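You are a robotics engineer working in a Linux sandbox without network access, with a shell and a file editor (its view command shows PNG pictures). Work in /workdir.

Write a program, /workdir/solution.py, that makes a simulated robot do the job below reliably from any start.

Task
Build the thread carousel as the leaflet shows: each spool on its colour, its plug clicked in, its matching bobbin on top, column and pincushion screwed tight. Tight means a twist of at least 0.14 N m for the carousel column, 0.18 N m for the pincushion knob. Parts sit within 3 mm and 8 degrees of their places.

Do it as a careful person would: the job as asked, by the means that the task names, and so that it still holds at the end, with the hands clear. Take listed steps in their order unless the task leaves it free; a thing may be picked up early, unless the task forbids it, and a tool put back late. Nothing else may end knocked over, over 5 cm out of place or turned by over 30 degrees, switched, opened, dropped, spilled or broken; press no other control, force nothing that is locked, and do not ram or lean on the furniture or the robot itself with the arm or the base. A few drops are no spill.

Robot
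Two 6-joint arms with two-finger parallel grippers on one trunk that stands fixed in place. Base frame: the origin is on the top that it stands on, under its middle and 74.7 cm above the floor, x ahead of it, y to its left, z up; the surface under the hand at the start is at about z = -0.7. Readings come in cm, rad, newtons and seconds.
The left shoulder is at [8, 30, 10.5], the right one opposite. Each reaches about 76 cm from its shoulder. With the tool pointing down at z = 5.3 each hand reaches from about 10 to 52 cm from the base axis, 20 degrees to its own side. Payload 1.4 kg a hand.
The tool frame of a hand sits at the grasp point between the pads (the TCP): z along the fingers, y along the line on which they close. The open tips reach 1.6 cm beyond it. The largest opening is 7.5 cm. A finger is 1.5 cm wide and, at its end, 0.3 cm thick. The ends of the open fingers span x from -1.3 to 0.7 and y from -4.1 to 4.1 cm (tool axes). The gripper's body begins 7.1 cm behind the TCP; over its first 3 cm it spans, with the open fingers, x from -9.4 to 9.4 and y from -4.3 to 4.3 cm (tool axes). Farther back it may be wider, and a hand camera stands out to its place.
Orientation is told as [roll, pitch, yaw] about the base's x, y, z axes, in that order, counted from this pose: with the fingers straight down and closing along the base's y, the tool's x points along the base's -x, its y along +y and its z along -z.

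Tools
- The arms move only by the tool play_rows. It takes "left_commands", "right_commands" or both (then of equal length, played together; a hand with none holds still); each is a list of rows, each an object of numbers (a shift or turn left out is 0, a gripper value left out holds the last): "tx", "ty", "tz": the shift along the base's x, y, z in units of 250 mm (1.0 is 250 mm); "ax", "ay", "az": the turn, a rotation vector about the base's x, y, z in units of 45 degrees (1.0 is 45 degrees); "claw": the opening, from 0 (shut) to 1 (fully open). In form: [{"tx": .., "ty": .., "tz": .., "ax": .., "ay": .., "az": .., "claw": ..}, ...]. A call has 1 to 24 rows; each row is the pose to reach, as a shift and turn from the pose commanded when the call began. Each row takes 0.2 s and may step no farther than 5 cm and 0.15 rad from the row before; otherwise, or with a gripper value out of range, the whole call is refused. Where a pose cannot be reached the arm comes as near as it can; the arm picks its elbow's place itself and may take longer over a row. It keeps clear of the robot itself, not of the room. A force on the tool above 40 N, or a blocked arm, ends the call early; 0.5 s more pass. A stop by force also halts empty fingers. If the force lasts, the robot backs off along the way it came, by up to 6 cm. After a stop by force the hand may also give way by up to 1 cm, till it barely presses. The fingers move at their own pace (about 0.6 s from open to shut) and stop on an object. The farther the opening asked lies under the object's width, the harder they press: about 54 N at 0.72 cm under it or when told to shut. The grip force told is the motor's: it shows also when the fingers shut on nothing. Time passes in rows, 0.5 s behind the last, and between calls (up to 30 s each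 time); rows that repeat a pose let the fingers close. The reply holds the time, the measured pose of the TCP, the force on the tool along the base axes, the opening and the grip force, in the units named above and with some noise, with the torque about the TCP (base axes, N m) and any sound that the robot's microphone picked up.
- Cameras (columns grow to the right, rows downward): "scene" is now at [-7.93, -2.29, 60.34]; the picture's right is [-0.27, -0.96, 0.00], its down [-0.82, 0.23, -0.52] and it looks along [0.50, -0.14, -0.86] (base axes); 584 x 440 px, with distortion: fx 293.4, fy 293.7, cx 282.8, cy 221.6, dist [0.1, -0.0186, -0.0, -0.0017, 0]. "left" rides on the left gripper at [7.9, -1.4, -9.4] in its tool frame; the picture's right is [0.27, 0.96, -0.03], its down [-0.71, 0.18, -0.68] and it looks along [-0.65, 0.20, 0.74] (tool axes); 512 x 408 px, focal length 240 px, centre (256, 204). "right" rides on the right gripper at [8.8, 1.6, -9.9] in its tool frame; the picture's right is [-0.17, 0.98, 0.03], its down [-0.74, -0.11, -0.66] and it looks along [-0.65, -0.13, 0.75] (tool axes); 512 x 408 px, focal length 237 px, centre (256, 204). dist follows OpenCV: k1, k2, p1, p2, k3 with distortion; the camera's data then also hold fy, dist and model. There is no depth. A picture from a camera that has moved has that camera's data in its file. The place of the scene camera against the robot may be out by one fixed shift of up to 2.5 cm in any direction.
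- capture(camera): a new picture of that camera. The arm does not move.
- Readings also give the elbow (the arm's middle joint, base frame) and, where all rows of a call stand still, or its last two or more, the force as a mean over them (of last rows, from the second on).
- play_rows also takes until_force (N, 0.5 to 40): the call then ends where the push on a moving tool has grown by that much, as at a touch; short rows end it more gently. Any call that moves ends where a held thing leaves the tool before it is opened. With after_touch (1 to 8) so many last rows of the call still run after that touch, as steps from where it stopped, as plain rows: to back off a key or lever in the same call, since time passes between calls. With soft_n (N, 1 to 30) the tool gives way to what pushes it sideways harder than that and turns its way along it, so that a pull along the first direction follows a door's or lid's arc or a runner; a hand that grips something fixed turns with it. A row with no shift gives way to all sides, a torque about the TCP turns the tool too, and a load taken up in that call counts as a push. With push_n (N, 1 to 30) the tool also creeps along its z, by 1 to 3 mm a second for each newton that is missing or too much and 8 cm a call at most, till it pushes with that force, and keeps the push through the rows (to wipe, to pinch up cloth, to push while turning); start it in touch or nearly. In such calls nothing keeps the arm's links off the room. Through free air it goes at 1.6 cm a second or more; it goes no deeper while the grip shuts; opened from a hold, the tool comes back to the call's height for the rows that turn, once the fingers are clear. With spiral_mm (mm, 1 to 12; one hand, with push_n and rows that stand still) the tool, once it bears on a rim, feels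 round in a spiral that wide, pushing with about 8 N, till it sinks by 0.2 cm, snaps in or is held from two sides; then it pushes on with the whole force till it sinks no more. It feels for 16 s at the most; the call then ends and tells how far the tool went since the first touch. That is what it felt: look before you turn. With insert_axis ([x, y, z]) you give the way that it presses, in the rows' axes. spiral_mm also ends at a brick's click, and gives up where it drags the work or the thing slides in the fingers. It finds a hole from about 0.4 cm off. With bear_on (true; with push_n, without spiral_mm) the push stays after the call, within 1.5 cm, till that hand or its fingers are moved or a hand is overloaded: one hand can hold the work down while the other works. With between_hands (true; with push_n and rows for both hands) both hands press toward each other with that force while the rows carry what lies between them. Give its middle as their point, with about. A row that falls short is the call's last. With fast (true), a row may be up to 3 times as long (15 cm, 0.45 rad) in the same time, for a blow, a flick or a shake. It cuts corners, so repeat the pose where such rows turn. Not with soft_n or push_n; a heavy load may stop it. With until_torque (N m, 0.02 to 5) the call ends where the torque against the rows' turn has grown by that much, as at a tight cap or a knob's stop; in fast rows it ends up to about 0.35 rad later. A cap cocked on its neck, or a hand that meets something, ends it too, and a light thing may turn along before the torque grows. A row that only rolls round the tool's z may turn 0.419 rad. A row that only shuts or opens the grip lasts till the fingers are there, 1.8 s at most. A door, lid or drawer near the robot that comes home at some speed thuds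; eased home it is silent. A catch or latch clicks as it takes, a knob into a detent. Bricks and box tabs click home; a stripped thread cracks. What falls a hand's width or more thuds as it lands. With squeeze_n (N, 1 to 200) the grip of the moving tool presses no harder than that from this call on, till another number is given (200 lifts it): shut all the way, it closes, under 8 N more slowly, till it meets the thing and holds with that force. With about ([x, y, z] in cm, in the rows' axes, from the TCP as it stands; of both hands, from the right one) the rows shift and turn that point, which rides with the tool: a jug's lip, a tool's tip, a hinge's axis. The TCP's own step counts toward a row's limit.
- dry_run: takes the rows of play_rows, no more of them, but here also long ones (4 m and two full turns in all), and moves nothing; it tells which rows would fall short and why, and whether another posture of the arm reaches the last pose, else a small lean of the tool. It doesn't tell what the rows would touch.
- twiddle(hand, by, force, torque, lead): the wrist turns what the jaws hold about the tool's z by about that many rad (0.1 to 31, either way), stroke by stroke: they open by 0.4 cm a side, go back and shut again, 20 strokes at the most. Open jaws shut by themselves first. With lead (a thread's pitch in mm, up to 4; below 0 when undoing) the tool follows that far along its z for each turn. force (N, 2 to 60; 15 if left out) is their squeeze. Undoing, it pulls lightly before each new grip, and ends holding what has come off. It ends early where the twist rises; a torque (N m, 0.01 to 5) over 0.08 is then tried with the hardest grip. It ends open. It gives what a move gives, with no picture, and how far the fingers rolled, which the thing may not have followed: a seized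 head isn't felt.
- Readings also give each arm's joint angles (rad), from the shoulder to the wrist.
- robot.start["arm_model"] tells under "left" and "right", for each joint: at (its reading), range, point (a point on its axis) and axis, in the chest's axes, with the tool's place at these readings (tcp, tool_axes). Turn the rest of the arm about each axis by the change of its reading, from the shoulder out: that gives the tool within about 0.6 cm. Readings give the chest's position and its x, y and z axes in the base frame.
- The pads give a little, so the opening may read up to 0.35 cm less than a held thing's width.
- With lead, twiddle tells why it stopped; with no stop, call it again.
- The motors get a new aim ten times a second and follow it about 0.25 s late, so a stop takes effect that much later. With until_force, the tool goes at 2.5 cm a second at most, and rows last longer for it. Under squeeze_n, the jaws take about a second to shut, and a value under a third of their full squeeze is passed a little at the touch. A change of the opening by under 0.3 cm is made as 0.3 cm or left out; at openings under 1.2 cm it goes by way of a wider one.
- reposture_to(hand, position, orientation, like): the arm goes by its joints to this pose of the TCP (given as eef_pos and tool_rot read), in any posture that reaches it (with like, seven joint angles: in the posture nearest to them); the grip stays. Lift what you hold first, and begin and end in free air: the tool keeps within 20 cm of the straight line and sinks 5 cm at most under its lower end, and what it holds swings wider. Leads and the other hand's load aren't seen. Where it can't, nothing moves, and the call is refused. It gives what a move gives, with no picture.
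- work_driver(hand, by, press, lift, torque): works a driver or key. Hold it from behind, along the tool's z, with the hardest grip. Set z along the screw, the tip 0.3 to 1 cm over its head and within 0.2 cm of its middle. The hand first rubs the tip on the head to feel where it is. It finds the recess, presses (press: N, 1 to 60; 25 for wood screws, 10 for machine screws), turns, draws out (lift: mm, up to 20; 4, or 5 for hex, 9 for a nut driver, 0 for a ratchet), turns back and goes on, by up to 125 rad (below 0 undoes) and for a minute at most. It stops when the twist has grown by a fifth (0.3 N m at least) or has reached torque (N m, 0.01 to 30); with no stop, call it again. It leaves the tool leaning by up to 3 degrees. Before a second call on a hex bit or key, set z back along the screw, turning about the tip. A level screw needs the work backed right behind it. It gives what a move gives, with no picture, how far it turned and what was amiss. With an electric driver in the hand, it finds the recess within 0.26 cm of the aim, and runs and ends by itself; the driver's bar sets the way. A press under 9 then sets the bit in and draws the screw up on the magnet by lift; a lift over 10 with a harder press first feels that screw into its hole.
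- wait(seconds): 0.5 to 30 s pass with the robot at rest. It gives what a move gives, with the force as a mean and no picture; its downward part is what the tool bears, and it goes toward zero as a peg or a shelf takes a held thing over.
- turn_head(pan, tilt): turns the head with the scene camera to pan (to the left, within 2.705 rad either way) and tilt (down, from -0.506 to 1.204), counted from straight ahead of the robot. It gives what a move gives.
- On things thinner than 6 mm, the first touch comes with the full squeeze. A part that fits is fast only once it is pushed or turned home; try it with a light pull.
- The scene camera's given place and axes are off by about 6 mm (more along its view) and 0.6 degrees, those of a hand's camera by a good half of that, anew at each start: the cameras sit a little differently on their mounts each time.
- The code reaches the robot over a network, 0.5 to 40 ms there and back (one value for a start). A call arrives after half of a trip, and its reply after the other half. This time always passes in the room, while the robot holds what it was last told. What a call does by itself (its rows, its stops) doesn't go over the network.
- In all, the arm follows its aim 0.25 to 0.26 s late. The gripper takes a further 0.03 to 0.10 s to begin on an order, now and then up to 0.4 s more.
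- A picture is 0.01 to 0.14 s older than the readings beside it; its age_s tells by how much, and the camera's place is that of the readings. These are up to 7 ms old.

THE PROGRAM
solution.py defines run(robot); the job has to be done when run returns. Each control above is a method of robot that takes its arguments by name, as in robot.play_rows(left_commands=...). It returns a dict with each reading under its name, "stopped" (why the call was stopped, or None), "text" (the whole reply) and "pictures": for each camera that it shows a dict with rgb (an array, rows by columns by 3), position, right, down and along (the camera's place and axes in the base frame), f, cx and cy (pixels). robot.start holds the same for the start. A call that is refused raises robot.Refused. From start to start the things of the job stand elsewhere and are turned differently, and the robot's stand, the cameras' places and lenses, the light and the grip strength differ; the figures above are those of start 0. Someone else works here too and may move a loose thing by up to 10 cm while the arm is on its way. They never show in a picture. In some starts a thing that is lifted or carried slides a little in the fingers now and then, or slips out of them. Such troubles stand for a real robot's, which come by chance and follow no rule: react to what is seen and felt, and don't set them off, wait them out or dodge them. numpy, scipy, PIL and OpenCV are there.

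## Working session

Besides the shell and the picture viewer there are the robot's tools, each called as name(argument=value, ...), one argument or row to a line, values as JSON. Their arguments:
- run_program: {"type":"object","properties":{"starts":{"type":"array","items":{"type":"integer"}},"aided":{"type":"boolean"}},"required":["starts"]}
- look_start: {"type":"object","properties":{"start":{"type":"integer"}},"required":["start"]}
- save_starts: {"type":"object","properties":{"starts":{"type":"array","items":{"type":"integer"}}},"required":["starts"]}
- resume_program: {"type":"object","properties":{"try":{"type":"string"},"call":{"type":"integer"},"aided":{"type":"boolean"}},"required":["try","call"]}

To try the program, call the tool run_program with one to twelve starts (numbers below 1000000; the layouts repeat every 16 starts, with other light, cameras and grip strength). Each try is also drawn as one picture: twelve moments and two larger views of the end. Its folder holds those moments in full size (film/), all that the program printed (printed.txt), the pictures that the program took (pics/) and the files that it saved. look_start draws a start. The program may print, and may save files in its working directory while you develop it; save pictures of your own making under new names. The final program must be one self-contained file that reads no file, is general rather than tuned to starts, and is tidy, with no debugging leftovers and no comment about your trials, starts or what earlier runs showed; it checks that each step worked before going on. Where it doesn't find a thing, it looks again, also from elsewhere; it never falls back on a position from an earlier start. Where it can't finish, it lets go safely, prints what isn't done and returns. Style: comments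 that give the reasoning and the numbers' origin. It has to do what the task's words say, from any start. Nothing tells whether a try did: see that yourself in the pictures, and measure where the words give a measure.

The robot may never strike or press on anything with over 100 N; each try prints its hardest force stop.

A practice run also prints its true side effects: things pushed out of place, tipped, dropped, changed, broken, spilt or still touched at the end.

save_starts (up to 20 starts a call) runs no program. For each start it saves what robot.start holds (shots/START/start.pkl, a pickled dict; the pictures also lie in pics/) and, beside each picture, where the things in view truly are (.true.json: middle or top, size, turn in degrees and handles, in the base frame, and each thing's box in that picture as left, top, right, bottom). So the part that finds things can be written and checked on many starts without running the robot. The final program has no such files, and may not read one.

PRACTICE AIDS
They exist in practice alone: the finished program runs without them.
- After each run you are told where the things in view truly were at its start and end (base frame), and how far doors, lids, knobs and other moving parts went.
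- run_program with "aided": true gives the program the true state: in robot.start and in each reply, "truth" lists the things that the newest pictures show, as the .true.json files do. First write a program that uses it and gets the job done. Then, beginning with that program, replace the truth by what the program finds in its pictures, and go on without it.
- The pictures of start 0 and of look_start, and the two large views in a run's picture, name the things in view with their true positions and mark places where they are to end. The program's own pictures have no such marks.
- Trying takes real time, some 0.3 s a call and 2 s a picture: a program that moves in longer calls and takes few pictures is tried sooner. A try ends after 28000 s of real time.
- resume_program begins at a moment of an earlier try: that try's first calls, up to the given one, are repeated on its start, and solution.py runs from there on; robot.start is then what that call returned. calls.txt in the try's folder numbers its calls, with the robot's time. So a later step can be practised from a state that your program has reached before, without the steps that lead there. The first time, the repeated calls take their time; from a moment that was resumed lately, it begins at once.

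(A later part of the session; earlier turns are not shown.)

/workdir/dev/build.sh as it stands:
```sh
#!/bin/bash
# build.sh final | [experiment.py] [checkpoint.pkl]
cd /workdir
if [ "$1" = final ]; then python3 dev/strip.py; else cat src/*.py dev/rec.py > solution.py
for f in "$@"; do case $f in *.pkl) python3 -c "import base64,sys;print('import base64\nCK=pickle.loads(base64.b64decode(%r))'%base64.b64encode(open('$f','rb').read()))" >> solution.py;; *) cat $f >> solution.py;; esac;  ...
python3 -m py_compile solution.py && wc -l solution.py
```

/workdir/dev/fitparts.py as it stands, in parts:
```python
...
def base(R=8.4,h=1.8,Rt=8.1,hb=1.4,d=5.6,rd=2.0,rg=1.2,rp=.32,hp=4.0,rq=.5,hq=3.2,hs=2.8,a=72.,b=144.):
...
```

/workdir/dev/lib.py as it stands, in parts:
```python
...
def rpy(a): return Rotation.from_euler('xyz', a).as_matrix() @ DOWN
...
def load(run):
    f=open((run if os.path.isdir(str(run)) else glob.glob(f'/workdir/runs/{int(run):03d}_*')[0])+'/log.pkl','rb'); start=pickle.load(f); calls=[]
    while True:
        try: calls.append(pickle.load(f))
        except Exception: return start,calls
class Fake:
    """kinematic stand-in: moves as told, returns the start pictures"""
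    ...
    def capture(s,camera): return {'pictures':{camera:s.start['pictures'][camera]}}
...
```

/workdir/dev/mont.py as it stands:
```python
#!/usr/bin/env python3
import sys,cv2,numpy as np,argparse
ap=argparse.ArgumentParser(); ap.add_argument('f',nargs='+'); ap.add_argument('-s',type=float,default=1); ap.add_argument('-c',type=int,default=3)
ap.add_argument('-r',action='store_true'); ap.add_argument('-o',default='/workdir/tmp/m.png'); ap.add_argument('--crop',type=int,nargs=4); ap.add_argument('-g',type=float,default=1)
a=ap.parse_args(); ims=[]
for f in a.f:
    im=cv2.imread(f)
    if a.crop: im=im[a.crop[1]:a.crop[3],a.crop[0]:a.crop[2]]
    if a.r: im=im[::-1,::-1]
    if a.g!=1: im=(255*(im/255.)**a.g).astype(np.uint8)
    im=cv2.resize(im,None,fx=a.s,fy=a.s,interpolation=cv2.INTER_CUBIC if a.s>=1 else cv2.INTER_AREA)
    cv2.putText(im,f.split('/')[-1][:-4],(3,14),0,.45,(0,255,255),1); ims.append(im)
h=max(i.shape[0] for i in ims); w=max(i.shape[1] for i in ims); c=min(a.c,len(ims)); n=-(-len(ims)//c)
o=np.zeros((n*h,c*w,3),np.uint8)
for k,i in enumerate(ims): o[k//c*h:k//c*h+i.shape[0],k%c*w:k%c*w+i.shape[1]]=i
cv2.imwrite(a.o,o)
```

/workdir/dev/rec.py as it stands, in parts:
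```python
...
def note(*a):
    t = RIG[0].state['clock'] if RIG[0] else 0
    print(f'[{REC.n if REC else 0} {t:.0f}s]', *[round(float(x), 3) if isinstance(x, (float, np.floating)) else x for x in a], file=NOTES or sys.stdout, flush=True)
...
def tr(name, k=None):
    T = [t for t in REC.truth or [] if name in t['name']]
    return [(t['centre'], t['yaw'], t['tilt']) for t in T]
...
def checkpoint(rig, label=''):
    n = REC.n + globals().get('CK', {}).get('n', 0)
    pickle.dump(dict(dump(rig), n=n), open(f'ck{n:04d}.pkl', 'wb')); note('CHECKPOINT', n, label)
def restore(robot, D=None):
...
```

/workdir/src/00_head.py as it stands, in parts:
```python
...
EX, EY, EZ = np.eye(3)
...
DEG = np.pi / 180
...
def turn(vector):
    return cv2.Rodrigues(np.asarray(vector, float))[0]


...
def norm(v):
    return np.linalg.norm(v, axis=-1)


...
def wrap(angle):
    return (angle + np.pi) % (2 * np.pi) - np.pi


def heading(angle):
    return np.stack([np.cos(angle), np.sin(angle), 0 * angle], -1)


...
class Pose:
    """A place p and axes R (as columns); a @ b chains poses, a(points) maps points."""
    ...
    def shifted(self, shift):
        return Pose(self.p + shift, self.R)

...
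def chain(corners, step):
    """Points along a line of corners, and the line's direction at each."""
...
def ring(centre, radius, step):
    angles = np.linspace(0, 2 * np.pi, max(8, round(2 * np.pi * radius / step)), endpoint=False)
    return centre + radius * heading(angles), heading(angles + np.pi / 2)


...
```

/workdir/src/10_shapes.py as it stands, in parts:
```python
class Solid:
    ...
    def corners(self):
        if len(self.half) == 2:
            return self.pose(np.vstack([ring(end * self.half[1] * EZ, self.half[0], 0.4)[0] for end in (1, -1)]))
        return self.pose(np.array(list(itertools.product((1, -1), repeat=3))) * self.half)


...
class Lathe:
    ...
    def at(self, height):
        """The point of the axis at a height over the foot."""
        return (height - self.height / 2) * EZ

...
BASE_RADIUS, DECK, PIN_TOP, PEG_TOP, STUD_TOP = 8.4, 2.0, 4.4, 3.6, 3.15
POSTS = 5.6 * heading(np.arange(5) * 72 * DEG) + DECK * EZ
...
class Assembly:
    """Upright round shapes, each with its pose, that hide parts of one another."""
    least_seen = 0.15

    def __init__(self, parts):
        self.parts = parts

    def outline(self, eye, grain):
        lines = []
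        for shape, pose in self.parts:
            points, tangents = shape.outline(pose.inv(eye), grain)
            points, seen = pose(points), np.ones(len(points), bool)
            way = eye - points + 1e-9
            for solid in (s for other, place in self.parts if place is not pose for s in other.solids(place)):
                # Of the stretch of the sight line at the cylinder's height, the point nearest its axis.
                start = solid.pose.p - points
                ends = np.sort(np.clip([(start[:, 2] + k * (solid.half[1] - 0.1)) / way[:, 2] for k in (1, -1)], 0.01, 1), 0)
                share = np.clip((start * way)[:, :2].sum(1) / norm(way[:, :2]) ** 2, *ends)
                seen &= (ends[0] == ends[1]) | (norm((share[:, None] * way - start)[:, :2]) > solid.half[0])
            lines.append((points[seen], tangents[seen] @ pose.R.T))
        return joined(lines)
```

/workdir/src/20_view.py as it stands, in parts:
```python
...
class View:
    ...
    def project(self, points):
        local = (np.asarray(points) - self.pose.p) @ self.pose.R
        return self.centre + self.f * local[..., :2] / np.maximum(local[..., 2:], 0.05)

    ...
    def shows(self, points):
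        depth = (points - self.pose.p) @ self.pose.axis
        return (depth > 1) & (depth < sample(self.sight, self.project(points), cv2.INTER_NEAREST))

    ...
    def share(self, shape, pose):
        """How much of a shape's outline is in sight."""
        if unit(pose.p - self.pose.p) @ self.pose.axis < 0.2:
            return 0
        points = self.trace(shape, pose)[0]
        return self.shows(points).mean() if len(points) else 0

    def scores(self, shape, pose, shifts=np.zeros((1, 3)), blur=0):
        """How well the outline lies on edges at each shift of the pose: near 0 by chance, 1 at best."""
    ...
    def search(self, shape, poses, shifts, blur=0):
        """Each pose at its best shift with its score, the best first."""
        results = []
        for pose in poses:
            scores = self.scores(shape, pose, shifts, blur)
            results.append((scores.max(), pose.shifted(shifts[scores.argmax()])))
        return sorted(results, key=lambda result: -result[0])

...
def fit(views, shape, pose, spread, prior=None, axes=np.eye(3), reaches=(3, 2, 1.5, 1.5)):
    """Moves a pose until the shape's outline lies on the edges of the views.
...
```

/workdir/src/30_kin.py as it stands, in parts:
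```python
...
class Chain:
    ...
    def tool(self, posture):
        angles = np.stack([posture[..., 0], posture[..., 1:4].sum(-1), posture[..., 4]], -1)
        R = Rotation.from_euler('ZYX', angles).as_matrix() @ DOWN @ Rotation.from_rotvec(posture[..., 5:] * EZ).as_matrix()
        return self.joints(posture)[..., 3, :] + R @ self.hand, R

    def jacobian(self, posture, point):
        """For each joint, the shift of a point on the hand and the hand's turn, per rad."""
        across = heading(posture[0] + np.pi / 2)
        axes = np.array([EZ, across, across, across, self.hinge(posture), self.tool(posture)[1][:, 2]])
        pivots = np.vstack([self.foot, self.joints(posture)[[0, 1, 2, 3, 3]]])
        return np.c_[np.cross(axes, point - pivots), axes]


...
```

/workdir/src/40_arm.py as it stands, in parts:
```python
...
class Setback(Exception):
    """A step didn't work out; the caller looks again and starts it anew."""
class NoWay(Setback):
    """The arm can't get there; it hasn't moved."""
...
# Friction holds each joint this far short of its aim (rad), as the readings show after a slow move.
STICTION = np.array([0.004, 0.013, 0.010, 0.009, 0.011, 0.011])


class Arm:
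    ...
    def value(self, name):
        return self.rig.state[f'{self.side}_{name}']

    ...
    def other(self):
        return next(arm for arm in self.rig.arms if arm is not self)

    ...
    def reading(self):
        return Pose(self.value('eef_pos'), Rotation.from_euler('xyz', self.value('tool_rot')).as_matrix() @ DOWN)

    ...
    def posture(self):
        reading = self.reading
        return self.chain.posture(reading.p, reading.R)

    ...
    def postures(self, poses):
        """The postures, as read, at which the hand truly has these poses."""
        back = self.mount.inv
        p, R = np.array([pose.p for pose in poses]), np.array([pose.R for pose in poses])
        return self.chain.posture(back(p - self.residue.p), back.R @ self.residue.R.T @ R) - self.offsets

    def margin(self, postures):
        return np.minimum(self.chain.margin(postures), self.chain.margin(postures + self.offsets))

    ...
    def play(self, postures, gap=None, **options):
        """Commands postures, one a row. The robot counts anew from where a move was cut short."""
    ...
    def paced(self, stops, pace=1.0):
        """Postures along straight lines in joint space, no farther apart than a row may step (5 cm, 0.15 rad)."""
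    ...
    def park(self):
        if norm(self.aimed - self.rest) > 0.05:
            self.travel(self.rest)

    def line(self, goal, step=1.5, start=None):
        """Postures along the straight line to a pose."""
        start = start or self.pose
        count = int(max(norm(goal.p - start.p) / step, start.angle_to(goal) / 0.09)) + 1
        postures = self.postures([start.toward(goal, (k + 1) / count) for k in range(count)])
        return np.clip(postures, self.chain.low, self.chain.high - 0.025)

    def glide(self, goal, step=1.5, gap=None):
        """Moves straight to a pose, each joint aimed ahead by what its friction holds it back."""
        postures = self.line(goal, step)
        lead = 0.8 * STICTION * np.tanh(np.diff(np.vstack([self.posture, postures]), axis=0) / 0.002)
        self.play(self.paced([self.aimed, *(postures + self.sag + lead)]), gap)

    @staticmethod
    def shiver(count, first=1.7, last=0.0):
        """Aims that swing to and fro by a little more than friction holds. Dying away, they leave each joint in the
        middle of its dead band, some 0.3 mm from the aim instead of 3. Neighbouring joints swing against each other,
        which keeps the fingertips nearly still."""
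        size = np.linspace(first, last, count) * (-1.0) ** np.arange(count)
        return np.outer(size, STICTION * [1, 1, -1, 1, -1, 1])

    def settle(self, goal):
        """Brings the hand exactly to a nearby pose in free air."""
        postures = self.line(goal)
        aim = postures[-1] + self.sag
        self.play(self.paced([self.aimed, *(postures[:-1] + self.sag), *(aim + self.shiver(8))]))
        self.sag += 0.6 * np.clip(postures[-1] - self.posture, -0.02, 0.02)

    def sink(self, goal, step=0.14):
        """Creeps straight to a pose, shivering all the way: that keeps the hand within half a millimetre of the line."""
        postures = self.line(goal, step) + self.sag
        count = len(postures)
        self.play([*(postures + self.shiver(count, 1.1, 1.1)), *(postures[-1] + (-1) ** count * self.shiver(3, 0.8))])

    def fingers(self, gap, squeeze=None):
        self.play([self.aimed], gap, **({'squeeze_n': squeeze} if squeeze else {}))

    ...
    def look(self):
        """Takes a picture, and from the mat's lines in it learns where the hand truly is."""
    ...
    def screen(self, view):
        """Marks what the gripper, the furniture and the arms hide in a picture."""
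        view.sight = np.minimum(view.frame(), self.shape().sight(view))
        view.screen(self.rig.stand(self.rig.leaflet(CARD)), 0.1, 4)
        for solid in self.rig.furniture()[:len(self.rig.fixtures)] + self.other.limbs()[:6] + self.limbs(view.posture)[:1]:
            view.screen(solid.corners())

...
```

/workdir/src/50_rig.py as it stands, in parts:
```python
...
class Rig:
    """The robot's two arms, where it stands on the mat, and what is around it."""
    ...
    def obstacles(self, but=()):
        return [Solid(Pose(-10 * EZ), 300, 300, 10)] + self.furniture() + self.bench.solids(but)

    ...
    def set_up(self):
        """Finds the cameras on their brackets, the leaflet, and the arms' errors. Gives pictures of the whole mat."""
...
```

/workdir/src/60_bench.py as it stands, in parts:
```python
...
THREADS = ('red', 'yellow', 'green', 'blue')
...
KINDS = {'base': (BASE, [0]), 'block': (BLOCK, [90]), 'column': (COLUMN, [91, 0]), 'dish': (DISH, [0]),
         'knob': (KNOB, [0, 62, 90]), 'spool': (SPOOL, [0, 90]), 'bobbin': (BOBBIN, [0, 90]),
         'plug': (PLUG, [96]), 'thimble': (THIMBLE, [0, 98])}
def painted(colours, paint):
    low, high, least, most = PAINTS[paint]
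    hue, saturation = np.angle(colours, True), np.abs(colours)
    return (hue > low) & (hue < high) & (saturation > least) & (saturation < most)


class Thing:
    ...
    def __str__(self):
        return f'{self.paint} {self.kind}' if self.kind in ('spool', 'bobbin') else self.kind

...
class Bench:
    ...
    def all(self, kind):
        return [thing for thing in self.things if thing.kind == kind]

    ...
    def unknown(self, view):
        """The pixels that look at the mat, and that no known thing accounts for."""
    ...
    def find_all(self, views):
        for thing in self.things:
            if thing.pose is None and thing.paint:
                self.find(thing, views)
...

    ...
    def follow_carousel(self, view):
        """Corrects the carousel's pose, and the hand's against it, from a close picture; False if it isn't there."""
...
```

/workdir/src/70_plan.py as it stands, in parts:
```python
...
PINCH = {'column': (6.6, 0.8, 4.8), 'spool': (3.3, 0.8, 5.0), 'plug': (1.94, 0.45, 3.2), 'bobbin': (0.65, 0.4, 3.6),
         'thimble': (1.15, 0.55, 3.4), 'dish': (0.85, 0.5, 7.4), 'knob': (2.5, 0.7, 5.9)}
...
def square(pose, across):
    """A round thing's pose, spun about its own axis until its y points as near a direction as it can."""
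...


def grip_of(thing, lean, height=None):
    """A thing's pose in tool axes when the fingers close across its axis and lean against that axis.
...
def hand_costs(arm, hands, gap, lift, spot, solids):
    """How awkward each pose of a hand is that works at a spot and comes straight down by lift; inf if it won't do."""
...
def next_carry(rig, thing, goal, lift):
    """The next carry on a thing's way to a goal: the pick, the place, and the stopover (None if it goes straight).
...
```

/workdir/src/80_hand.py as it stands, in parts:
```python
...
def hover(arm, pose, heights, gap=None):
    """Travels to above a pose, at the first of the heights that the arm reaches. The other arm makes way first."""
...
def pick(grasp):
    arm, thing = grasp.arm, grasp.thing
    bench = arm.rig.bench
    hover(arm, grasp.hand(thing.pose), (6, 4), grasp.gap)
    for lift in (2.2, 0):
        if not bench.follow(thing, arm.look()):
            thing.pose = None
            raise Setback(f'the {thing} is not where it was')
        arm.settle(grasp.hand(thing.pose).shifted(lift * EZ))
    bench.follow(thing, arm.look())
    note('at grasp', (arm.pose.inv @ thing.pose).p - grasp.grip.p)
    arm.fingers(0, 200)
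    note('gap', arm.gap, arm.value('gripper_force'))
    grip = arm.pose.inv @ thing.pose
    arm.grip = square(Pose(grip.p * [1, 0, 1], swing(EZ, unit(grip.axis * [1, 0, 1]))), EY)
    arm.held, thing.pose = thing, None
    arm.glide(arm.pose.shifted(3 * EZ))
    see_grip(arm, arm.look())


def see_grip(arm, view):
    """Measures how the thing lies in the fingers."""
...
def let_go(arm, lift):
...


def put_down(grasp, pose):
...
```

```bash
cd /workdir && cat >> dev/lib.py <<'E'
def with_rec():
    import __main__; exec(open('/workdir/dev/rec.py').read(), vars(__main__))
def aims(run, aim0=None):
    """per play_rows: side, aim pose, reply"""
    start,calls=load(run); aim=aim0 or {s:Pose(start[s+'_eef_pos'],rpy(start[s+'_tool_rot'])) for s in ('left','right')}; out=[]
    for i,(n,k,r) in enumerate(calls):
        if n!='play_rows' or isinstance(r,str): continue
        for s in aim:
            if s+'_commands' in k:
                w=k[s+'_commands'][-1]
                aim[s]=Pose(aim[s].p+25*np.array([w['tx'],w['ty'],w['tz']]),turn(np.array([w['ax'],w['ay'],w['az']])*45*DEG)@aim[s].R)
                if r['stopped']: aim[s]=Pose(r[s+'_eef_pos'],rpy(r[s+'_tool_rot']))
                out.append((i+1,s,aim[s],r))
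    return out
E
cat > dev/t16.py <<'E'
exec(open('/workdir/dev/lib.py').read())
rig=Rig(Fake(10)); a=rig.arms[1]; L=[];T=[]
for run,ck in ((11,None),(12,'runs/011_start10/ck0115.pkl'),(14,'runs/013_start10/ck0250.pkl')):
    a0=ck and {s:Pose(*d['aim']) for s,d in zip(('left','right'),pickle.load(open(ck,'rb'))['arms'])}
    for i,s,aim,r in aims(run,a0):
        if s!='right': continue
        rig.state.update(r); q=a.posture; J=a.chain.jacobian(q,a.reading.p)*[.01,.01,.01,1,1,1]
        L.append(a.chain.posture(aim.p,aim.R)-q); T.append(-J@np.r_[r['right_ft_force'],r['right_moment']])
L=np.array(L);T=np.array(T)
im=np.full((300,1500,3),255,np.uint8)
for j in range(6):
    print(j,np.polyfit(L[:,j],T[:,j],1),abs(L[:,j]).max(),abs(T[:,j]).max())
    cv2.line(im,(j*250+125,0),(j*250+125,300),(200,200,200)); cv2.line(im,(0,150),(1500,150),(200,200,200))
    for l,t in zip(L[:,j],T[:,j]): cv2.circle(im,(int(j*250+125+120*l/abs(L[:,j]).max()),int(150-140*t/abs(T[:,j]).max())),2,(0,0,0),-1)
cv2.imwrite('tmp/m.png',im)
s,c=load(14); print([t for t in c[-1][2]['truth'] if 'column' in t['name'] or 'base' in t['name']])
print({t['name']:t['size'] for t in load(11)[0]['truth']+c[-1][2]['truth']})
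E
python3 dev/t16.py
```

```text
0 [47.01  0.03] 0.0157700070541964 2.0394700000000006
1 [15.53  0.23] 0.029575172679196182 2.7410081792282557
2 [111.57  -0.  ] 0.03407994865626485 3.8159187768970115
3 [-8.37 -0.14] 0.03416608010488775 3.13674354674778
4 [ 4.67 -0.04] 0.015169590494704177 0.4836275884471348
5 [ 7.99 -0.05] 0.10737432355395188 0.9118193911437326
[{'name': 'carousel base', 'centre': [18.7, -1.6, 1.8], 'size': [16.8, 16.8, 4.4], 'yaw': -21.0, 'tilt': 0, 'foot_top_z': [-0.4, 4.0]}, {'name': 'carousel column', 'centre': [18.7, -1.6, 6.8], 'size': [3.2, 3.2, 10.3], 'yaw': -95.0, 'tilt': 0, 'foot_top_z': [1.6, 11.9]}]
{'carousel base': [16.8, 16.8, 4.4], 'red silk spool': [3.3, 3.3, 4.5], 'red silk bobbin': [2.1, 2.1, 1.2], 'yellow silk spool': [3.3, 3.3, 4.5], 'yellow silk bobbin': [2.1, 2.1, 1.2], 'green silk spool': [3.3, 3.3, 4.5], 'green silk bobbin': [2.1, 2.1, 1.2], 'blue silk spool': [3.3, 3.3, 4.5], 'blue silk bobbin': [2.1, 2.1, 1.2], 'quilting thimble': [2.0, 2.0, 2.2], 'brass dish': [5.8, 5.8, 1.4], 'bobbin plug': [1.8, 1.8, 3.7], 'carousel column': [3.2, 3.2, 10.3], 'pincushion knob': [4.2, 4.2, 4.9]}
```

View /workdir/tmp/m.png

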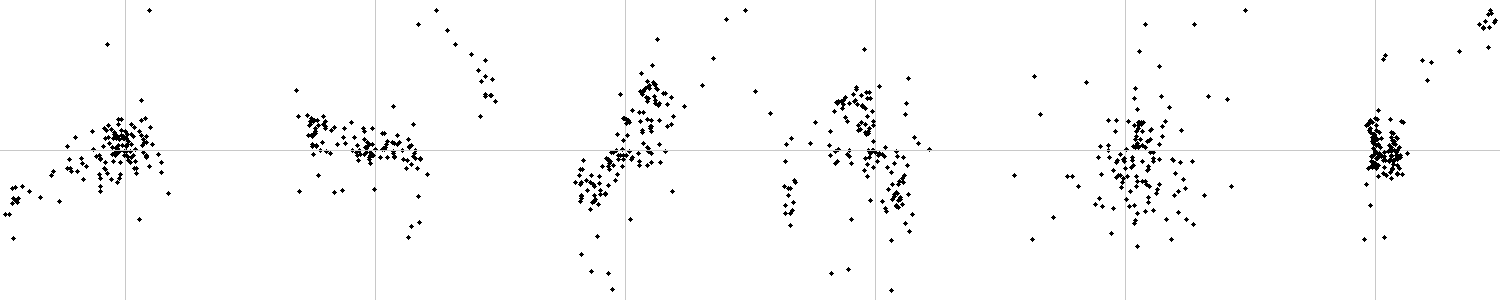

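```bash
cd /workdir && cat > src/90_build.py <<'E'


# ---------------------------------------------------------------- building

# For each kind: how deep it goes onto its post, and how much of that is left for the thread or the click (cm).
DEPTHS = {'column': (1.15, 0.5), 'spool': (2.4, 0), 'plug': (1.46, 0.45), 'bobbin': (1.28, 0), 'thimble': (1.6, 0),
          'dish': (1.45, 0), 'knob': (1.05, 0.5)}
PITCH = 0.125  # both studs are M8


class Slot:
    """A part's place on the carousel, on top of another part or at a point of the base's deck."""

    def __init__(self, kind, paint=None, at=None, under=None, over=0.0):
        self.kind, self.paint, self.under = kind, paint, under
        self.foot = at if under is None else under.foot + over * EZ
        self.seat = Pose(self.foot + KINDS[kind][0].height / 2 * EZ)
        self.depth, self.short = DEPTHS[kind]
        self.thing, self.done = None, False

    def __str__(self):
        return f'{self.paint} {self.kind}' if self.paint else self.kind

    @property
    def spool(self):
        """The spool that this place rides on, if any: it has a millimetre of play on its pin."""
        return self.under and (self.under.thing if self.under.kind == 'spool' else self.under.spool)


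def leaflet_steps(paints):
    """The slots in the leaflet's order, given the colours of the base's discs."""
    column = Slot('column', at=DECK * EZ)
    spools = [Slot('spool', paint, at=post) for paint, post in zip(paints, POSTS[1:])]
    plugs = [Slot('plug', spool.paint, under=spool, over=4.5 - 1.46) for spool in spools]
    bobbins = [Slot('bobbin', plug.paint, under=plug, over=2.42) for plug in plugs]
    dish = Slot('dish', under=column, over=8.8)
    return [column, *spools, *plugs, *bobbins, Slot('thimble', at=POSTS[0]), dish, Slot('knob', under=dish, over=0.4)]


def see_carousel(arm):
    view = arm.look()
    if not arm.rig.bench.follow_carousel(view):
        raise Setback('the carousel is not where it was')
    return view


def fit_on(grasp, slot):
    """Lowers the held thing onto its post as far as it goes without force, and lets go."""
    arm, thing, bench = grasp.arm, grasp.thing, grasp.arm.rig.bench
    foot, clear = thing.shape.at(0), slot.depth + 0.45
    seat = square(bench.base.pose @ slot.seat, grasp.across)

    def hand(height):
        return seat.shifted(height * EZ) @ arm.grip.inv

    def offset():
        return (arm.pose @ arm.grip)(foot) - seat(foot)

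    hover(arm, hand(clear), (2.5, 1.6, 0.8))
    for _ in range(3):
        for _ in range(5):
            view = see_carousel(arm)
            see_grip(arm, view)
            seat = square(bench.base.pose @ slot.seat, grasp.across)
            if slot.spool:
                seat.p[:2] = bench.sighted(slot.spool, view, 0.1, 0)[1].p[:2]
            note('align', offset() - clear * EZ, (arm.pose @ arm.grip).axis)
            if norm(offset()[:2]) < 0.1 and abs(offset()[2] - clear) < 0.3:
                break
            arm.settle(hand(clear))
        arm.sink(hand(slot.depth - 0.7))
        note('entered', offset() - slot.depth * EZ, arm.value('ft_force'))
        if offset()[2] < slot.depth - 0.3:
            break
        arm.settle(hand(clear))
    else:
        raise Setback(f'the {thing} does not go onto its post')
    arm.sink(hand(slot.short - 0.3), 0.25)
    note('sunk', offset(), arm.value('ft_force'))
    thing.seat, slot.thing = slot.seat.shifted(slot.short * EZ), thing
    let_go(arm, 3)
    note('height', thing, *height_over(slot, see_carousel(arm)), tr(thing.kind))


def height_over(slot, view):
    """How well a slot's thing is seen on its post, and how far over its seat."""
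    bench = view.arm.rig.bench
    score, pose = bench.sighted(slot.thing, view, 0.04, 0.6)
    return score, pose.p[2] - slot.seat.p[2]


def press(rig, slot):
    """Holds a plug by its pin and pushes on its collar until it clicks."""
    plug, solids = slot.thing, rig.obstacles([slot.thing])
    hands = [square(plug.pose, across) @ grip_of(plug, lean, 3.05).inv
             for lean in (0, -10, -20, -30) for across in heading(np.arange(24) * 15 * DEG)]
    options = []
    for arm in rig.arms:
        # The wrist's motors are weak, so the push has to pass close by their axes.
        levers = [norm(arm.chain.jacobian(q, arm.chain.tool(q)[0])[3:, 2]) for q in arm.postures(hands)]
        costs = hand_costs(arm, hands, 2.2, 2.5, plug.pose.p, solids) + 0.15 * np.array(levers)
        options.append((costs.min(), arm, plug.pose.inv @ hands[costs.argmin()]))
    cost, arm, hold = min(options, key=lambda option: option[0])
    note('press', cost, arm.side)
    if cost == np.inf:
        raise NoWay(f'neither hand can press the {slot}')
    hover(arm, plug.pose @ hold, (3.5, 2.5), 2.2)
    see_carousel(arm)
    arm.settle(plug.pose @ hold)
    note('height', *height_over(slot, see_carousel(arm)), (plug.pose @ hold).p - arm.pose.p)
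    checkpoint(rig, 'before press')
    arm.fingers(0, 200)
    start = arm.aimed
    for force in (4, 8, 12, 16, 20, 24, 28):
        arm.push(start, force)
        REC.capture(camera=arm.side)
        note('push', force, arm.gap, arm.value('ft_force'), arm.pose.p - (plug.pose @ hold).p, [t for t in tr('plug') if t[0][2] > 3], rig.sounds)
    arm.push(start, 0)
    arm.fingers(2.2)
    arm.glide(arm.pose.shifted(2.5 * EZ))
    plug.seat = slot.seat
    note('height', *height_over(slot, see_carousel(arm)))


def stroke_for(rig, thing):
    """The arm, grip and clockwise run of finger directions that turn a thing on the middle stud farthest at one go."""
    best, solids, yaws = (0, None), rig.obstacles([thing]), np.arange(72, 0, -1) * 5 * DEG
    for arm, lean in itertools.product(rig.arms, (0, -10, -20, -30, -40)):
        grip = grip_of(thing, lean, 8.45 if thing.kind == 'column' else None)
        hands = [square(thing.pose, across) @ grip.inv for across in heading(yaws)]
        costs = hand_costs(arm, hands, PINCH[thing.kind][2], 0.3, thing.pose.p, solids)
        first = costs.argmax()
        good = np.r_[np.roll(costs < 2.2, -first), False]
        ends = np.nonzero(~good)[0]
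        k = np.diff(ends).argmax()
        run = yaws[first] - np.arange(ends[k] + 1, ends[k + 1]) * 5 * DEG
        worth = min(len(run), 36) + 0.3 * lean - 0.1 * norm(thing.pose.p - arm.foot)
        if len(run) > 10 and (best[1] is None or worth > best[0]):
            entry = square(thing.pose, heading(run.mean())).shifted(4 * EZ) @ grip.inv
            if arm.margin(arm.postures([entry]))[0] > 0.04:
                best = (worth, (arm, grip, run))
    if best[1] is None:
        raise NoWay(f'neither hand can turn the {thing}')
    return best[1]


def screw(rig, slot):
    """Turns the column or the knob down its stud, stroke by stroke, and tightens it."""
    thing, gap = slot.thing, PINCH[slot.kind][2]
    arm, grip, yaws = stroke_for(rig, thing)
    note('stroke', arm.side, grip.axis, np.ptp(yaws) / DEG)

    def hands(first, last, step):
        return [square(thing.pose, heading(yaw)) @ grip.inv for yaw in np.linspace(first, last, int(abs(last - first) / step) + 2)]

    yaw = yaws.mean()
    hover(arm, hands(yaw, yaw, 1)[0], (4,), gap)
    see_carousel(arm)
    arm.settle(hands(yaw, yaw, 1)[0])
    for _ in range(int(2 * np.pi * (slot.short + 0.2) / PITCH / np.ptp(yaws)) + 2):
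        arm.follow(hands(yaw, yaws[0], 0.3), fast=True)
        note('height', *height_over(slot, see_carousel(arm)), tr(thing.kind), tr('base'))
        arm.settle(hands(yaws[0], yaws[0], 1)[0])
        note('settled', arm.pose.p - hands(yaws[0], yaws[0], 1)[0].p, (arm.sag * 1000).round())
        checkpoint(rig, 'stroke')
        arm.fingers(0, 36 / thing.shape.radius)
        try:
            arm.follow(hands(yaws[0], yaws[-1], 0.13), until_torque=0.25)
        except Setback as e:
            note(e)
        yaw = yaws.mean() + wrap(np.arctan2(arm.pose.R[1, 1], arm.pose.R[0, 1]) - yaws.mean())
        note('turned', (yaws[0] - yaw) / DEG, arm.gap, arm.value('gripper_force'), arm.value('moment'), ((arm.aimed - arm.posture) * 1000).round())
        thing.seat = slot.seat.shifted(max(thing.seat.p[2] - slot.seat.p[2] - PITCH * (yaws[0] - yaw) / 2 / np.pi, 0) * EZ)
        tight = False
        if yaw > yaws[-1] + 0.035:
            arm.fingers(0, 200)
            for k in range(5):
                arm.follow(hands(yaw, yaw - 0.03, 1))
                yaw -= 0.03
                note('tighten', arm.value('moment'), ((arm.aimed - arm.posture) * 1000).round())
                tight = arm.value('moment')[2] > 0.42
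                if tight:
                    break
        arm.fingers(gap)
        if tight:
            break
    else:
        raise Setback(f'the {thing} does not get tight')
    thing.seat = slot.seat
    arm.follow(hands(yaw, yaws.mean(), 0.3), fast=True)
    arm.settle(hands(yaws.mean(), yaws.mean(), 1)[0].shifted(4 * EZ))
    note('lag', ((arm.aimed - arm.posture) * 1000).round())
    note('height', *height_over(slot, see_carousel(arm)), tr(thing.kind), tr('base'))


def fill(rig, slot):
    bench = rig.bench
    while slot.thing is None:
        things = [t for t in bench.all(slot.kind) if t.seat is None and t.pose and (t.paint not in THREADS or t.kind == 'dish' or t.paint == slot.paint)]
        thing = things[0]
        take, place, stopover = next_carry(rig, thing, (bench.base.pose @ slot.seat).shifted(slot.short * EZ), slot.depth + 1.3 - slot.short)
        pick(take)
        if stopover:
            put_down(place, stopover)
        else:
            fit_on(place, slot)
    if slot.kind == 'plug':
        press(rig, slot)
    elif slot.short:
        screw(rig, slot)
    slot.done = True
E
python3 - <<'E'
p='/workdir/src/40_arm.py'; s=open(p).read()
a=s.index('    def glide(self'); b=s.index('    @staticmethod\n    def shiver')
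s=s[:a]+'''    def track(self, postures, **options):
        """Passes through postures, each joint aimed ahead by what its friction holds it back."""
        lead = 0.8 * STICTION * np.tanh(np.diff(np.vstack([self.posture, postures]), axis=0) / 0.002)
        self.play(self.paced([self.aimed, *(postures + self.sag + lead)], 3 if options.get('fast') else 1), **options)

    def glide(self, goal, step=1.5):
        self.track(self.line(goal, step))

    def follow(self, poses, **options):
        self.track(self.postures(poses[1:]), **options)

    def push(self, posture, force):
        """Bears down with a force (N) on what the hand touches at a posture: each joint is aimed ahead by its share."""
        aim = posture - force * self.chain.jacobian(posture, self.chain.tool(posture)[0])[:, 2] / 100 / STIFFNESS
        self.play(self.paced([*np.linspace(self.aimed, aim, 4), *(aim + self.shiver(3, 0.9))]))

'''+s[b:]
s=s.replace('''0.009, 0.011, 0.011])
''','''0.009, 0.011, 0.011])
STIFFNESS = np.array([80, 80, 80, 10, 10, 10])  # N m for each rad that a joint is behind its aim
''')
open(p,'w').write(s)
p='/workdir/src/10_shapes.py'; s=open(p).read()
s=s.replace('''    least_seen = 0.15

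    def __init__(self, parts):
        self.parts = parts
''','''    least_seen = 0.15

    def __init__(self, parts, drawn=None):
        self.parts, self.drawn = parts, drawn or parts
''').replace('''        for shape, pose in self.parts:
            points, tangents = shape''','''        for shape, pose in self.drawn:
            points, tangents = shape''').replace("0.25)\n\n\n\nclass","0.25)\n\n\nclass")
open(p,'w').write(s)
p='/workdir/src/60_bench.py'; s=open(p).read()
s+='''
    def sighted(self, thing, view, play, rise):
        """Where a fitted thing is in a picture, within some play and rise of its seat: score and pose."""
        parts = {other: (other.shape, other.seat) for other in self.things if other.seat}
        shape, sight = Assembly(list(parts.values()), [parts[thing]]), view.sight.copy()
        for solid in view.arm.held.shape.solids(view.arm.pose @ view.arm.grip) if view.arm.held else ():
            view.screen(solid.corners())
        guess = view.search(shape, [self.base.pose], np.outer(np.arange(-rise, rise + 0.01, 0.05), EZ))[0][1]
        pose = fit([view], shape, guess, [play, play, rise, 0, 0, 0])
        score, view.sight = view.scores(shape, pose)[0], sight
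        note('sighted', thing, score, pose.p - self.base.pose.p)
        return score, pose @ thing.seat

    def disc_paints(self, views):
        """The colours of the four discs round the spools' pins."""
        votes = np.zeros((4, 4))
        for view, (k, post) in itertools.product(views, enumerate(POSTS[1:])):
            self.unknown(view)
            points = self.base.pose(ring(post, 1.4, 0.3)[0])
            u, v = np.round(view.project(points[view.shows(points)])).astype(int).T
            votes[k] += [np.abs(view.colour[v, u]) @ painted(view.colour[v, u], paint) for paint in THREADS]
        return [THREADS[k] for k in max(itertools.permutations(range(4)), key=lambda order: votes[range(4), order].sum())]
'''
open(p,'w').write(s)
E
cat > dev/x_4.py <<'E'
def go(robot, upto=99, only=None):
    if 'CK' in globals(): rig=restore(robot)
    else:
        rig=Rig(robot); views=rig.set_up(); rig.bench.find_all(views); rig.extra=rig.bench.disc_paints(views); note(rig.extra)
    slots=leaflet_steps(rig.extra or THREADS)
    for k,s in enumerate(slots):
        for t in rig.bench.all(s.kind):
            if t.seat and norm(t.seat.p-s.seat.p)<1: s.thing=t; s.done=norm(t.seat.p-s.seat.p)<.001 and k!=globals().get('REDO')
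    for k,s in enumerate(slots[:upto]):
        if not s.done and (only is None or k in only): checkpoint(rig,f'before {k} {s}'); fill(rig,s)
    for a in rig.arms: a.park()
    checkpoint(rig,'end')
E
echo "def experiment(robot): go(robot,6)" > tmp/e.py; dev/build.sh dev/x_4.py tmp/e.py runs/011_start10/ck0115.pkl
```

```text
1836 solution.py
```

resume_program(
  try="011_start10",
  call=115,
  aided=true,
)

```text
start 10: the program ran to its end; ended at 410 s after 190 calls; force stops 1, the hardest at 50 N; side effects: none; picture: runs/015_start10/film.png
truly, at the start (base frame, cm): carousel base middle [18.8, -1.0, 1.8], turned 0.0 degrees; red silk spool middle [45.0, 28.1, 1.9], turned 163.0 degrees; red silk bobbin middle [39.6, 22.2, 0.2], turned -151.0 degrees; yellow silk spool middle [37.4, 29.6, 1.9], turned -110.0 degrees; yellow silk bobbin middle [50.5, 22.7, 0.2], turned 177.0 degrees; green silk spool middle [32.5, 42.1, 1.9], turned -120.0 degrees; green silk bobbin middle [38.8, 10.2, 0.2], turned 156.0 degrees; blue silk spool middle [22.9, -28.1, 1.9], turned 105.0 degrees; blue silk bobbin middle [44.2, 13.3, 0.2], turned 154.0 degrees; quilting thimble middle [55.7, -32.1, 0.7], turned 64.0 degrees; brass dish middle [40.9, -31.8, 0.3], turned -36.0 degrees; bobbin plug middle [50.5, -11.0, 0.5], turned -45.0 degrees; bobbin plug middle [32.7, -9.6, 0.5], turned 122.0 degrees; bobbin plug middle [15.4, -20.8, 0.5], turned -151.0 degrees; bobbin plug middle [19.5, -35.2, 0.5], turned -139.0 degrees; carousel column middle [38.0, -1.6, 1.2], turned 163.0 degrees
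truly, at the end (base frame, cm): carousel base middle [18.8, -1.1, 1.8], turned -2.0 degrees; red silk spool middle [24.0, -3.0, 3.9], turned 148.0 degrees; red silk bobbin middle [39.6, 22.2, 0.2], turned -151.0 degrees; yellow silk spool middle [22.2, 3.3, 3.9], turned 145.0 degrees; yellow silk bobbin middle [50.5, 22.7, 0.2], turned 177.0 degrees; green silk spool middle [15.7, 3.5, 3.9], turned 164.0 degrees; green silk bobbin middle [38.8, 10.2, 0.2], turned 156.0 degrees; blue silk spool middle [13.4, -2.6, 3.9], turned 150.0 degrees; blue silk bobbin middle [44.2, 13.3, 0.2], turned 154.0 degrees; quilting thimble middle [55.7, -32.1, 0.7], turned 64.0 degrees; brass dish middle [40.9, -31.8, 0.3], turned -36.0 degrees; bobbin plug middle [50.5, -11.0, 0.5], turned -45.0 degrees; bobbin plug middle [32.7, -9.6, 0.5], turned 122.0 degrees; bobbin plug middle [15.4, -20.8, 0.5], turned -151.0 degrees; bobbin plug middle [19.5, -35.2, 0.5], turned -139.0 degrees; carousel column middle [18.8, -1.1, 6.8], turned -75.0 degrees
 EZ))
    ~~~~~~~~~~^^^^^^^^^^^^^^^^^^^^^^^^^^^^^^^^^^^^^^^^^^^
  File "solution.py", line 911, in settle
    self.play(self.paced([self.aimed, *(postures[:-1] + self.sag), *(aim + self.shiver(8))]))
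    ~~~~~~~~~^^^^^^^^^^^^^^^^^^^^^^^^^^^^^^^^^^^^^^^^^^^^^^^^^^^^^^^^^^^^^^^^^^^^^^^^^^^^^^^^
  File "solution.py", line 802, in play
    raise Setback(f'the {self.side} arm stopped: {trouble}')
<run_path>.Setback: the right arm stopped: stopped in row 15 (right hand): the force on the tool passed its limit at 50 N (the readings are from after the stop); the commanded pose is now the measured one

real 265 in calls 251 cpu 15 calls 190
```

```bash
cd /workdir && cat > dev/n <<'E'
#!/bin/bash
# notes of a run, compact:  n RUN [grep -v pattern]
d=$(ls -d /workdir/runs/$1* | tail -1); grep -v -E "${2:-^$}" $d/notes.txt | sed 's/  */ /g; s/\[ /[/g; s/ \]/]/g; s/\b0\././g' | cut -c1-${W:-170}
E
chmod +x dev/n; dev/n 015 'carousel|sighted|follow|grip |CHECK'
```

```text
[0 130s] stroke right [-.17 . -.98] 225.0
[7 137s] height .662 .495 [([18.8, -1.0, 7.3], -74.0, 0)] [([18.8, -1.0, 1.8], .0, 0)]
[8 139s] settled [.07 .16 -.05] [-. -4. 1. 2. 1. 1.]
[11 149s] turned 224.892 2.92 21.0 [-.13, -.1, .14] [4. -. -7. 15. 18. 13.]
[14 154s] height .687 .42 [([18.8, -1.0, 7.2], 62.0, 0)] [([18.8, -1.0, 1.8], .0, 0)]
[15 156s] settled [-.03 -.04 .02] [-1. -3. -1. 3. 2. .]
[18 165s] turned 224.881 2.88 21.5 [-.01, -.19, .13] [3. 3. -7. 16. 7. 13.]
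[21 170s] height .673 .339 [([18.8, -1.0, 7.1], -163.0, 0)] [([18.8, -1.0, 1.8], .0, 0)]
[22 172s] settled [. -.07 .04] [-. -2. -1. 1. 2. -2.]
[25 181s] turned 224.571 2.92 22.9 [-.24, -.01, .14] [1. 2. -4. 12. 8. 14.]
[28 186s] height .714 .263 [([18.8, -1.0, 7.0], -27.0, 0)] [([18.8, -1.0, 1.8], .0, 0)]
[29 188s] settled [.06 -.02 -.05] [1. -2. -2. 2. 1. 1.]
[32 197s] turned 224.797 2.88 20.7 [-.07, -.03, .14] [2. 1. -7. 12. 11. 13.]
[35 202s] height .681 .186 [([18.8, -1.0, 7.0], 108.0, 0)] [([18.8, -1.0, 1.8], .0, 0)]
[36 204s] settled [-.03 .04 .01] [. -2. -2. 2. 1. -.]
[39 214s] turned 224.611 2.92 21.0 [-.06, -.01, .13] [1. . -5. 10. 8. 14.]
[42 218s] height .678 .111 [([18.8, -1.0, 6.9], -116.0, 0)] [([18.8, -1.0, 1.8], .0, 0)]
[43 220s] settled [-.04 .08 .03] [-1. -3. 1. 2. 2. 1.]
[46 230s] turned 224.651 2.88 20.5 [-.01, -.15, .12] [2. 1. -4. 16. 6. 17.]
[49 234s] height .673 .034 [([18.8, -1.0, 6.8], 19.0, 0)] [([18.8, -1.0, 1.8], .0, 0)]
[50 236s] settled [.04 -.03 -.04] [-1. -4. 1. 1. 3. 1.]
[52 238s] reply play_rows stopped in row 14 (right hand): the torque grew by the amount asked; the commanded pose is now the measured one {'stopped in row 14 (right hand)
[52 243s] the right arm stopped: stopped in row 14 (right hand): the torque grew by the amount asked; the commanded pose is now the measured one
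[52 243s] turned 94.834 2.92 22.6 [.06, -.16, -.06] [. . . . . .]
[54 245s] tighten [-.33, .02, .22] [-. -17. 10. -8. 5. 33.]
[55 246s] tighten [-.2, .26, .2] [-. -16. 6. -7. -7. 47.]
[56 246s] tighten [-.09, .26, .39] [-2. -15. 2. -7. -9. 63.]
[57 247s] tighten [.05, -.03, .46] [-5. -14. -3. -8. -10. 71.]
[60 251s] lag [-1. -5. -3. 2. 3. 10.]
[61 251s] height .613 .03 [([18.8, -1.1, 6.8], -75.0, 0)] [([18.8, -1.1, 1.8], -2.0, 0)]
[61 251s] plan red spool 1.023 left .432 .59 -10.0 None
[70 261s] at grasp [-.18 . -.11]
[71 262s] gap 3.17 57.1
[76 266s] align [-.33 -.19 2.3] [.01 .01 1.]
[78 269s] align [-.2 -.27 -.1] [.01 . 1.]
[80 271s] align [-.09 -.25 -.21] [. .01 1.]
[82 273s] align [-.1 -.09 -.06] [. . 1.]
[84 275s] align [-.09 . -.07] [. -. 1.]
[85 278s] entered [-.05 -.13 -.31] [2.0, -2.2, .8]
[86 281s] sunk [-. -.07 .1] [.0, 1.6, .0]
[89 284s] height red spool .722 -.013 [([24.0, -3.0, 3.9], 148.0, 0), ([37.4, 29.6, 1.9], -110.0, 0), ([32.5, 42.1, 1.9], -120.0, 0), ([22.9, -28.1, 1.9], 105.0, 0)]
[89 284s] plan yellow spool 1.214 left .495 .719 -30.0 None
[96 292s] at grasp [-.11 -.14 .09]
[97 293s] gap 3.17 56.9
[102 298s] align [.09 .58 2.03] [-.02 -.03 1.]
[104 300s] align [.06 -.2 -.1] [-.02 -.01 1.]
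[106 302s] align [.01 -.21 -.1] [-.01 -.01 1.]
[108 304s] align [-.08 .04 -.05] [-. -.01 1.]
[109 307s] entered [.03 -.02 -.29] [-.3, -.6, 2.5]
[111 310s] align [-.05 .1 -.25] [. -.01 1.]
[113 312s] align [.15 -.02 .04] [-.01 -. 1.]
[115 314s] align [.12 -.02 .07] [-. . 1.]
[117 316s] align [.05 .01 -.01] [-. . 1.]
[118 319s] entered [.06 -.05 -.22] [.5, .2, 3.0]
[120 321s] align [-.18 . -.14] [.01 -. 1.]
[122 324s] align [-.06 .03 .01] [. -. 1.]
[123 327s] entered [.06 -.04 -.45] [.6, .2, .2]
[124 330s] sunk [.04 -.06 .06] [-1.1, 1.3, -.6]
[127 332s] height yellow spool .83 .007 [([24.0, -3.0, 3.9], 148.0, 0), ([22.2, 3.3, 3.9], 145.0, 0), ([32.5, 42.1, 1.9], -120.0, 0), ([22.9, -28.1, 1.9], 105.0, 0)]
[127 332s] plan green spool 1.059 left .442 .617 -20.0 None
[134 342s] at grasp [-.09 -.37 .01]
[135 344s] gap 3.17 56.8
[142 349s] align [-.65 -.01 2.21] [.01 -. 1.]
[144 351s] align [-.33 -.54 -.05] [.01 .01 1.]
[146 354s] align [-.09 -.25 -.03] [. . 1.]
[148 356s] align [-.06 -.13 .] [. . 1.]
[150 358s] align [.05 -.05 -.02] [-. -. 1.]
[151 361s] entered [-.05 -.01 -.63] [.0, .4, -.1]
[152 364s] sunk [-.03 -.04 .03] [.1, -1.8, 2.3]
[155 366s] height green spool .84 -.003 [([24.0, -3.0, 3.9], 148.0, 0), ([22.2, 3.3, 3.9], 145.0, 0), ([15.7, 3.5, 3.9], 164.0, 0), ([22.9, -28.1, 1.9], 105.0, 0)]
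[155 366s] plan blue spool 1.214 right .472 .743 -20.0 None
[164 376s] at grasp [.02 .03 .01]
[165 377s] gap 3.17 56.7
[174 382s] align [-.02 -.21 2.53] [-.01 -. 1.]
[176 384s] align [.06 -.2 -.02] [-. .01 1.]
[178 387s] align [.04 -.02 -.04] [. . 1.]
[179 390s] entered [-. .01 -.44] [-.3, -.4, .3]
[180 393s] sunk [.05 .06 .] [.1, 1.5, 2.2]
[183 395s] height blue spool .849 -.001 [([24.0, -3.0, 3.9], 148.0, 0), ([22.2, 3.3, 3.9], 145.0, 0), ([15.7, 3.5, 3.9], 164.0, 0), ([13.4, -2.6, 3.9], 150.0, 0)]
[183 395s] plan plug 3.394 right .799 .683 -120.0 [24.39 -19.71 .9]
[190 406s] reply play_rows stopped in row 15 (right hand): the force on the tool passed its limit at 50 N (the readings are from after the stop); the commanded pose is no
[190 410s] Traceback (most recent call last):
 File "solution.py", line 1773, in run
 try: globals().get('experiment', _run)(REC)
 ~~~~~~~~~~~~~~~~~~~~~~~~~~~~~~~~~^^^^^
 File "solution.py", line 1834, in experiment
 def experiment(robot): go(robot,6)
 ~~^^^^^^^^^
 File "solution.py", line 1831, in go
 if not s.done and (only is None or k in only): checkpoint(rig,f'before {k} {s}'); fill(rig,s)
 ~~~~^^^^^^^
 File "solution.py", line 1727, in fill
 pick(take)
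 ~~~~^^^^^^
 File "solution.py", line 1487, in pick
 arm.settle(grasp.hand(thing.pose).shifted(lift * EZ))
 ~~~~~~~~~~^^^^^^^^^^^^^^^^^^^^^^^^^^^^^^^^^^^^^^^^^^^
 File "solution.py", line 911, in settle
 self.play(self.paced([self.aimed, *(postures[:-1] + self.sag), *(aim + self.shiver(8))]))
 ~~~~~~~~~^^^^^^^^^^^^^^^^^^^^^^^^^^^^^^^^^^^^^^^^^^^^^^^^^^^^^^^^^^^^^^^^^^^^^^^^^^^^^^^^
 File "solution.py", line 802, in play
 raise Setback(f'the {self.side} arm stopped: {trouble}')
<run_path>.Setback: the right arm stopped: stopped in row 15 (right hand): the force on the tool passed its limit at 50 N (the readings are from after the stop); the comm
```

```bash
cd /workdir && dev/n 015 | grep -E '^\[(18[3-9]|19|13[0-9]|14[0-9]) ' | head -32; dev/mont.py runs/015_start10/v018[6-9].jpg runs/015_start10/v0108.jpg runs/015_start10/v0144.jpg -s 0.7 -c 2
```

```text
[130 337s] follow green spool .827 [.01 . -.] .002 True
[132 340s] follow green spool .736 [-.02 .02 .] .005 True
[134 342s] follow green spool .726 [.01 -.01 -.] .004 True
[134 342s] at grasp [-.09 -.37 .01]
[135 344s] gap 3.17 56.8
[137 345s] grip green spool .809 [-.02 .01 .01] [-.66 .19 .24] 3.17
[142 349s] carousel .829 [.05 .01 -.] [-.01 -.01 -.] True
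[142 349s] grip green spool .786 [.01 -.01 -.02] [.03 -.16 -.01] 3.17
[142 349s] align [-.65 -.01 2.21] [.01 -. 1.]
[144 351s] carousel .809 [-. . -.01] [.01 .04 .04] True
[144 351s] grip green spool .792 [-. -. -.] [.04 -.01 -.01] 3.17
[144 351s] align [-.33 -.54 -.05] [.01 .01 1.]
[146 354s] carousel .801 [-.01 -.01 -.01] [.04 .01 -.01] True
[146 354s] grip green spool .78 [-. . .] [-.02 .03 .01] 3.17
[146 354s] align [-.09 -.25 -.03] [. . 1.]
[148 356s] carousel .79 [.01 . -.01] [.03 . .] True
[148 356s] grip green spool .784 [. . -.01] [-.06 -.02 .02] 3.17
[148 356s] align [-.06 -.13 .] [. . 1.]
[183 395s] carousel .828 [-.05 -.01 -.] [-.1 .15 .05] True
[183 395s] sighted blue spool .849 [.02 .01 -.]
[183 395s] height blue spool .849 -.001 [([24.0, -3.0, 3.9], 148.0, 0), ([22.2, 3.3, 3.9], 145.0, 0), ([15.7, 3.5, 3.9], 164.0, 0), ([13.4, -2.6, 3.9], 150.0, 0)]
[183 395s] CHECKPOINT 298 before 5 red plug
[183 395s] plan plug 3.394 right .799 .683 -120.0 [24.39 -19.71 .9]
[187 404s] follow plug .716 [.03 -. .] .269 True
[189 406s] follow plug .681 [.16 .06 .] 179.336 True
```

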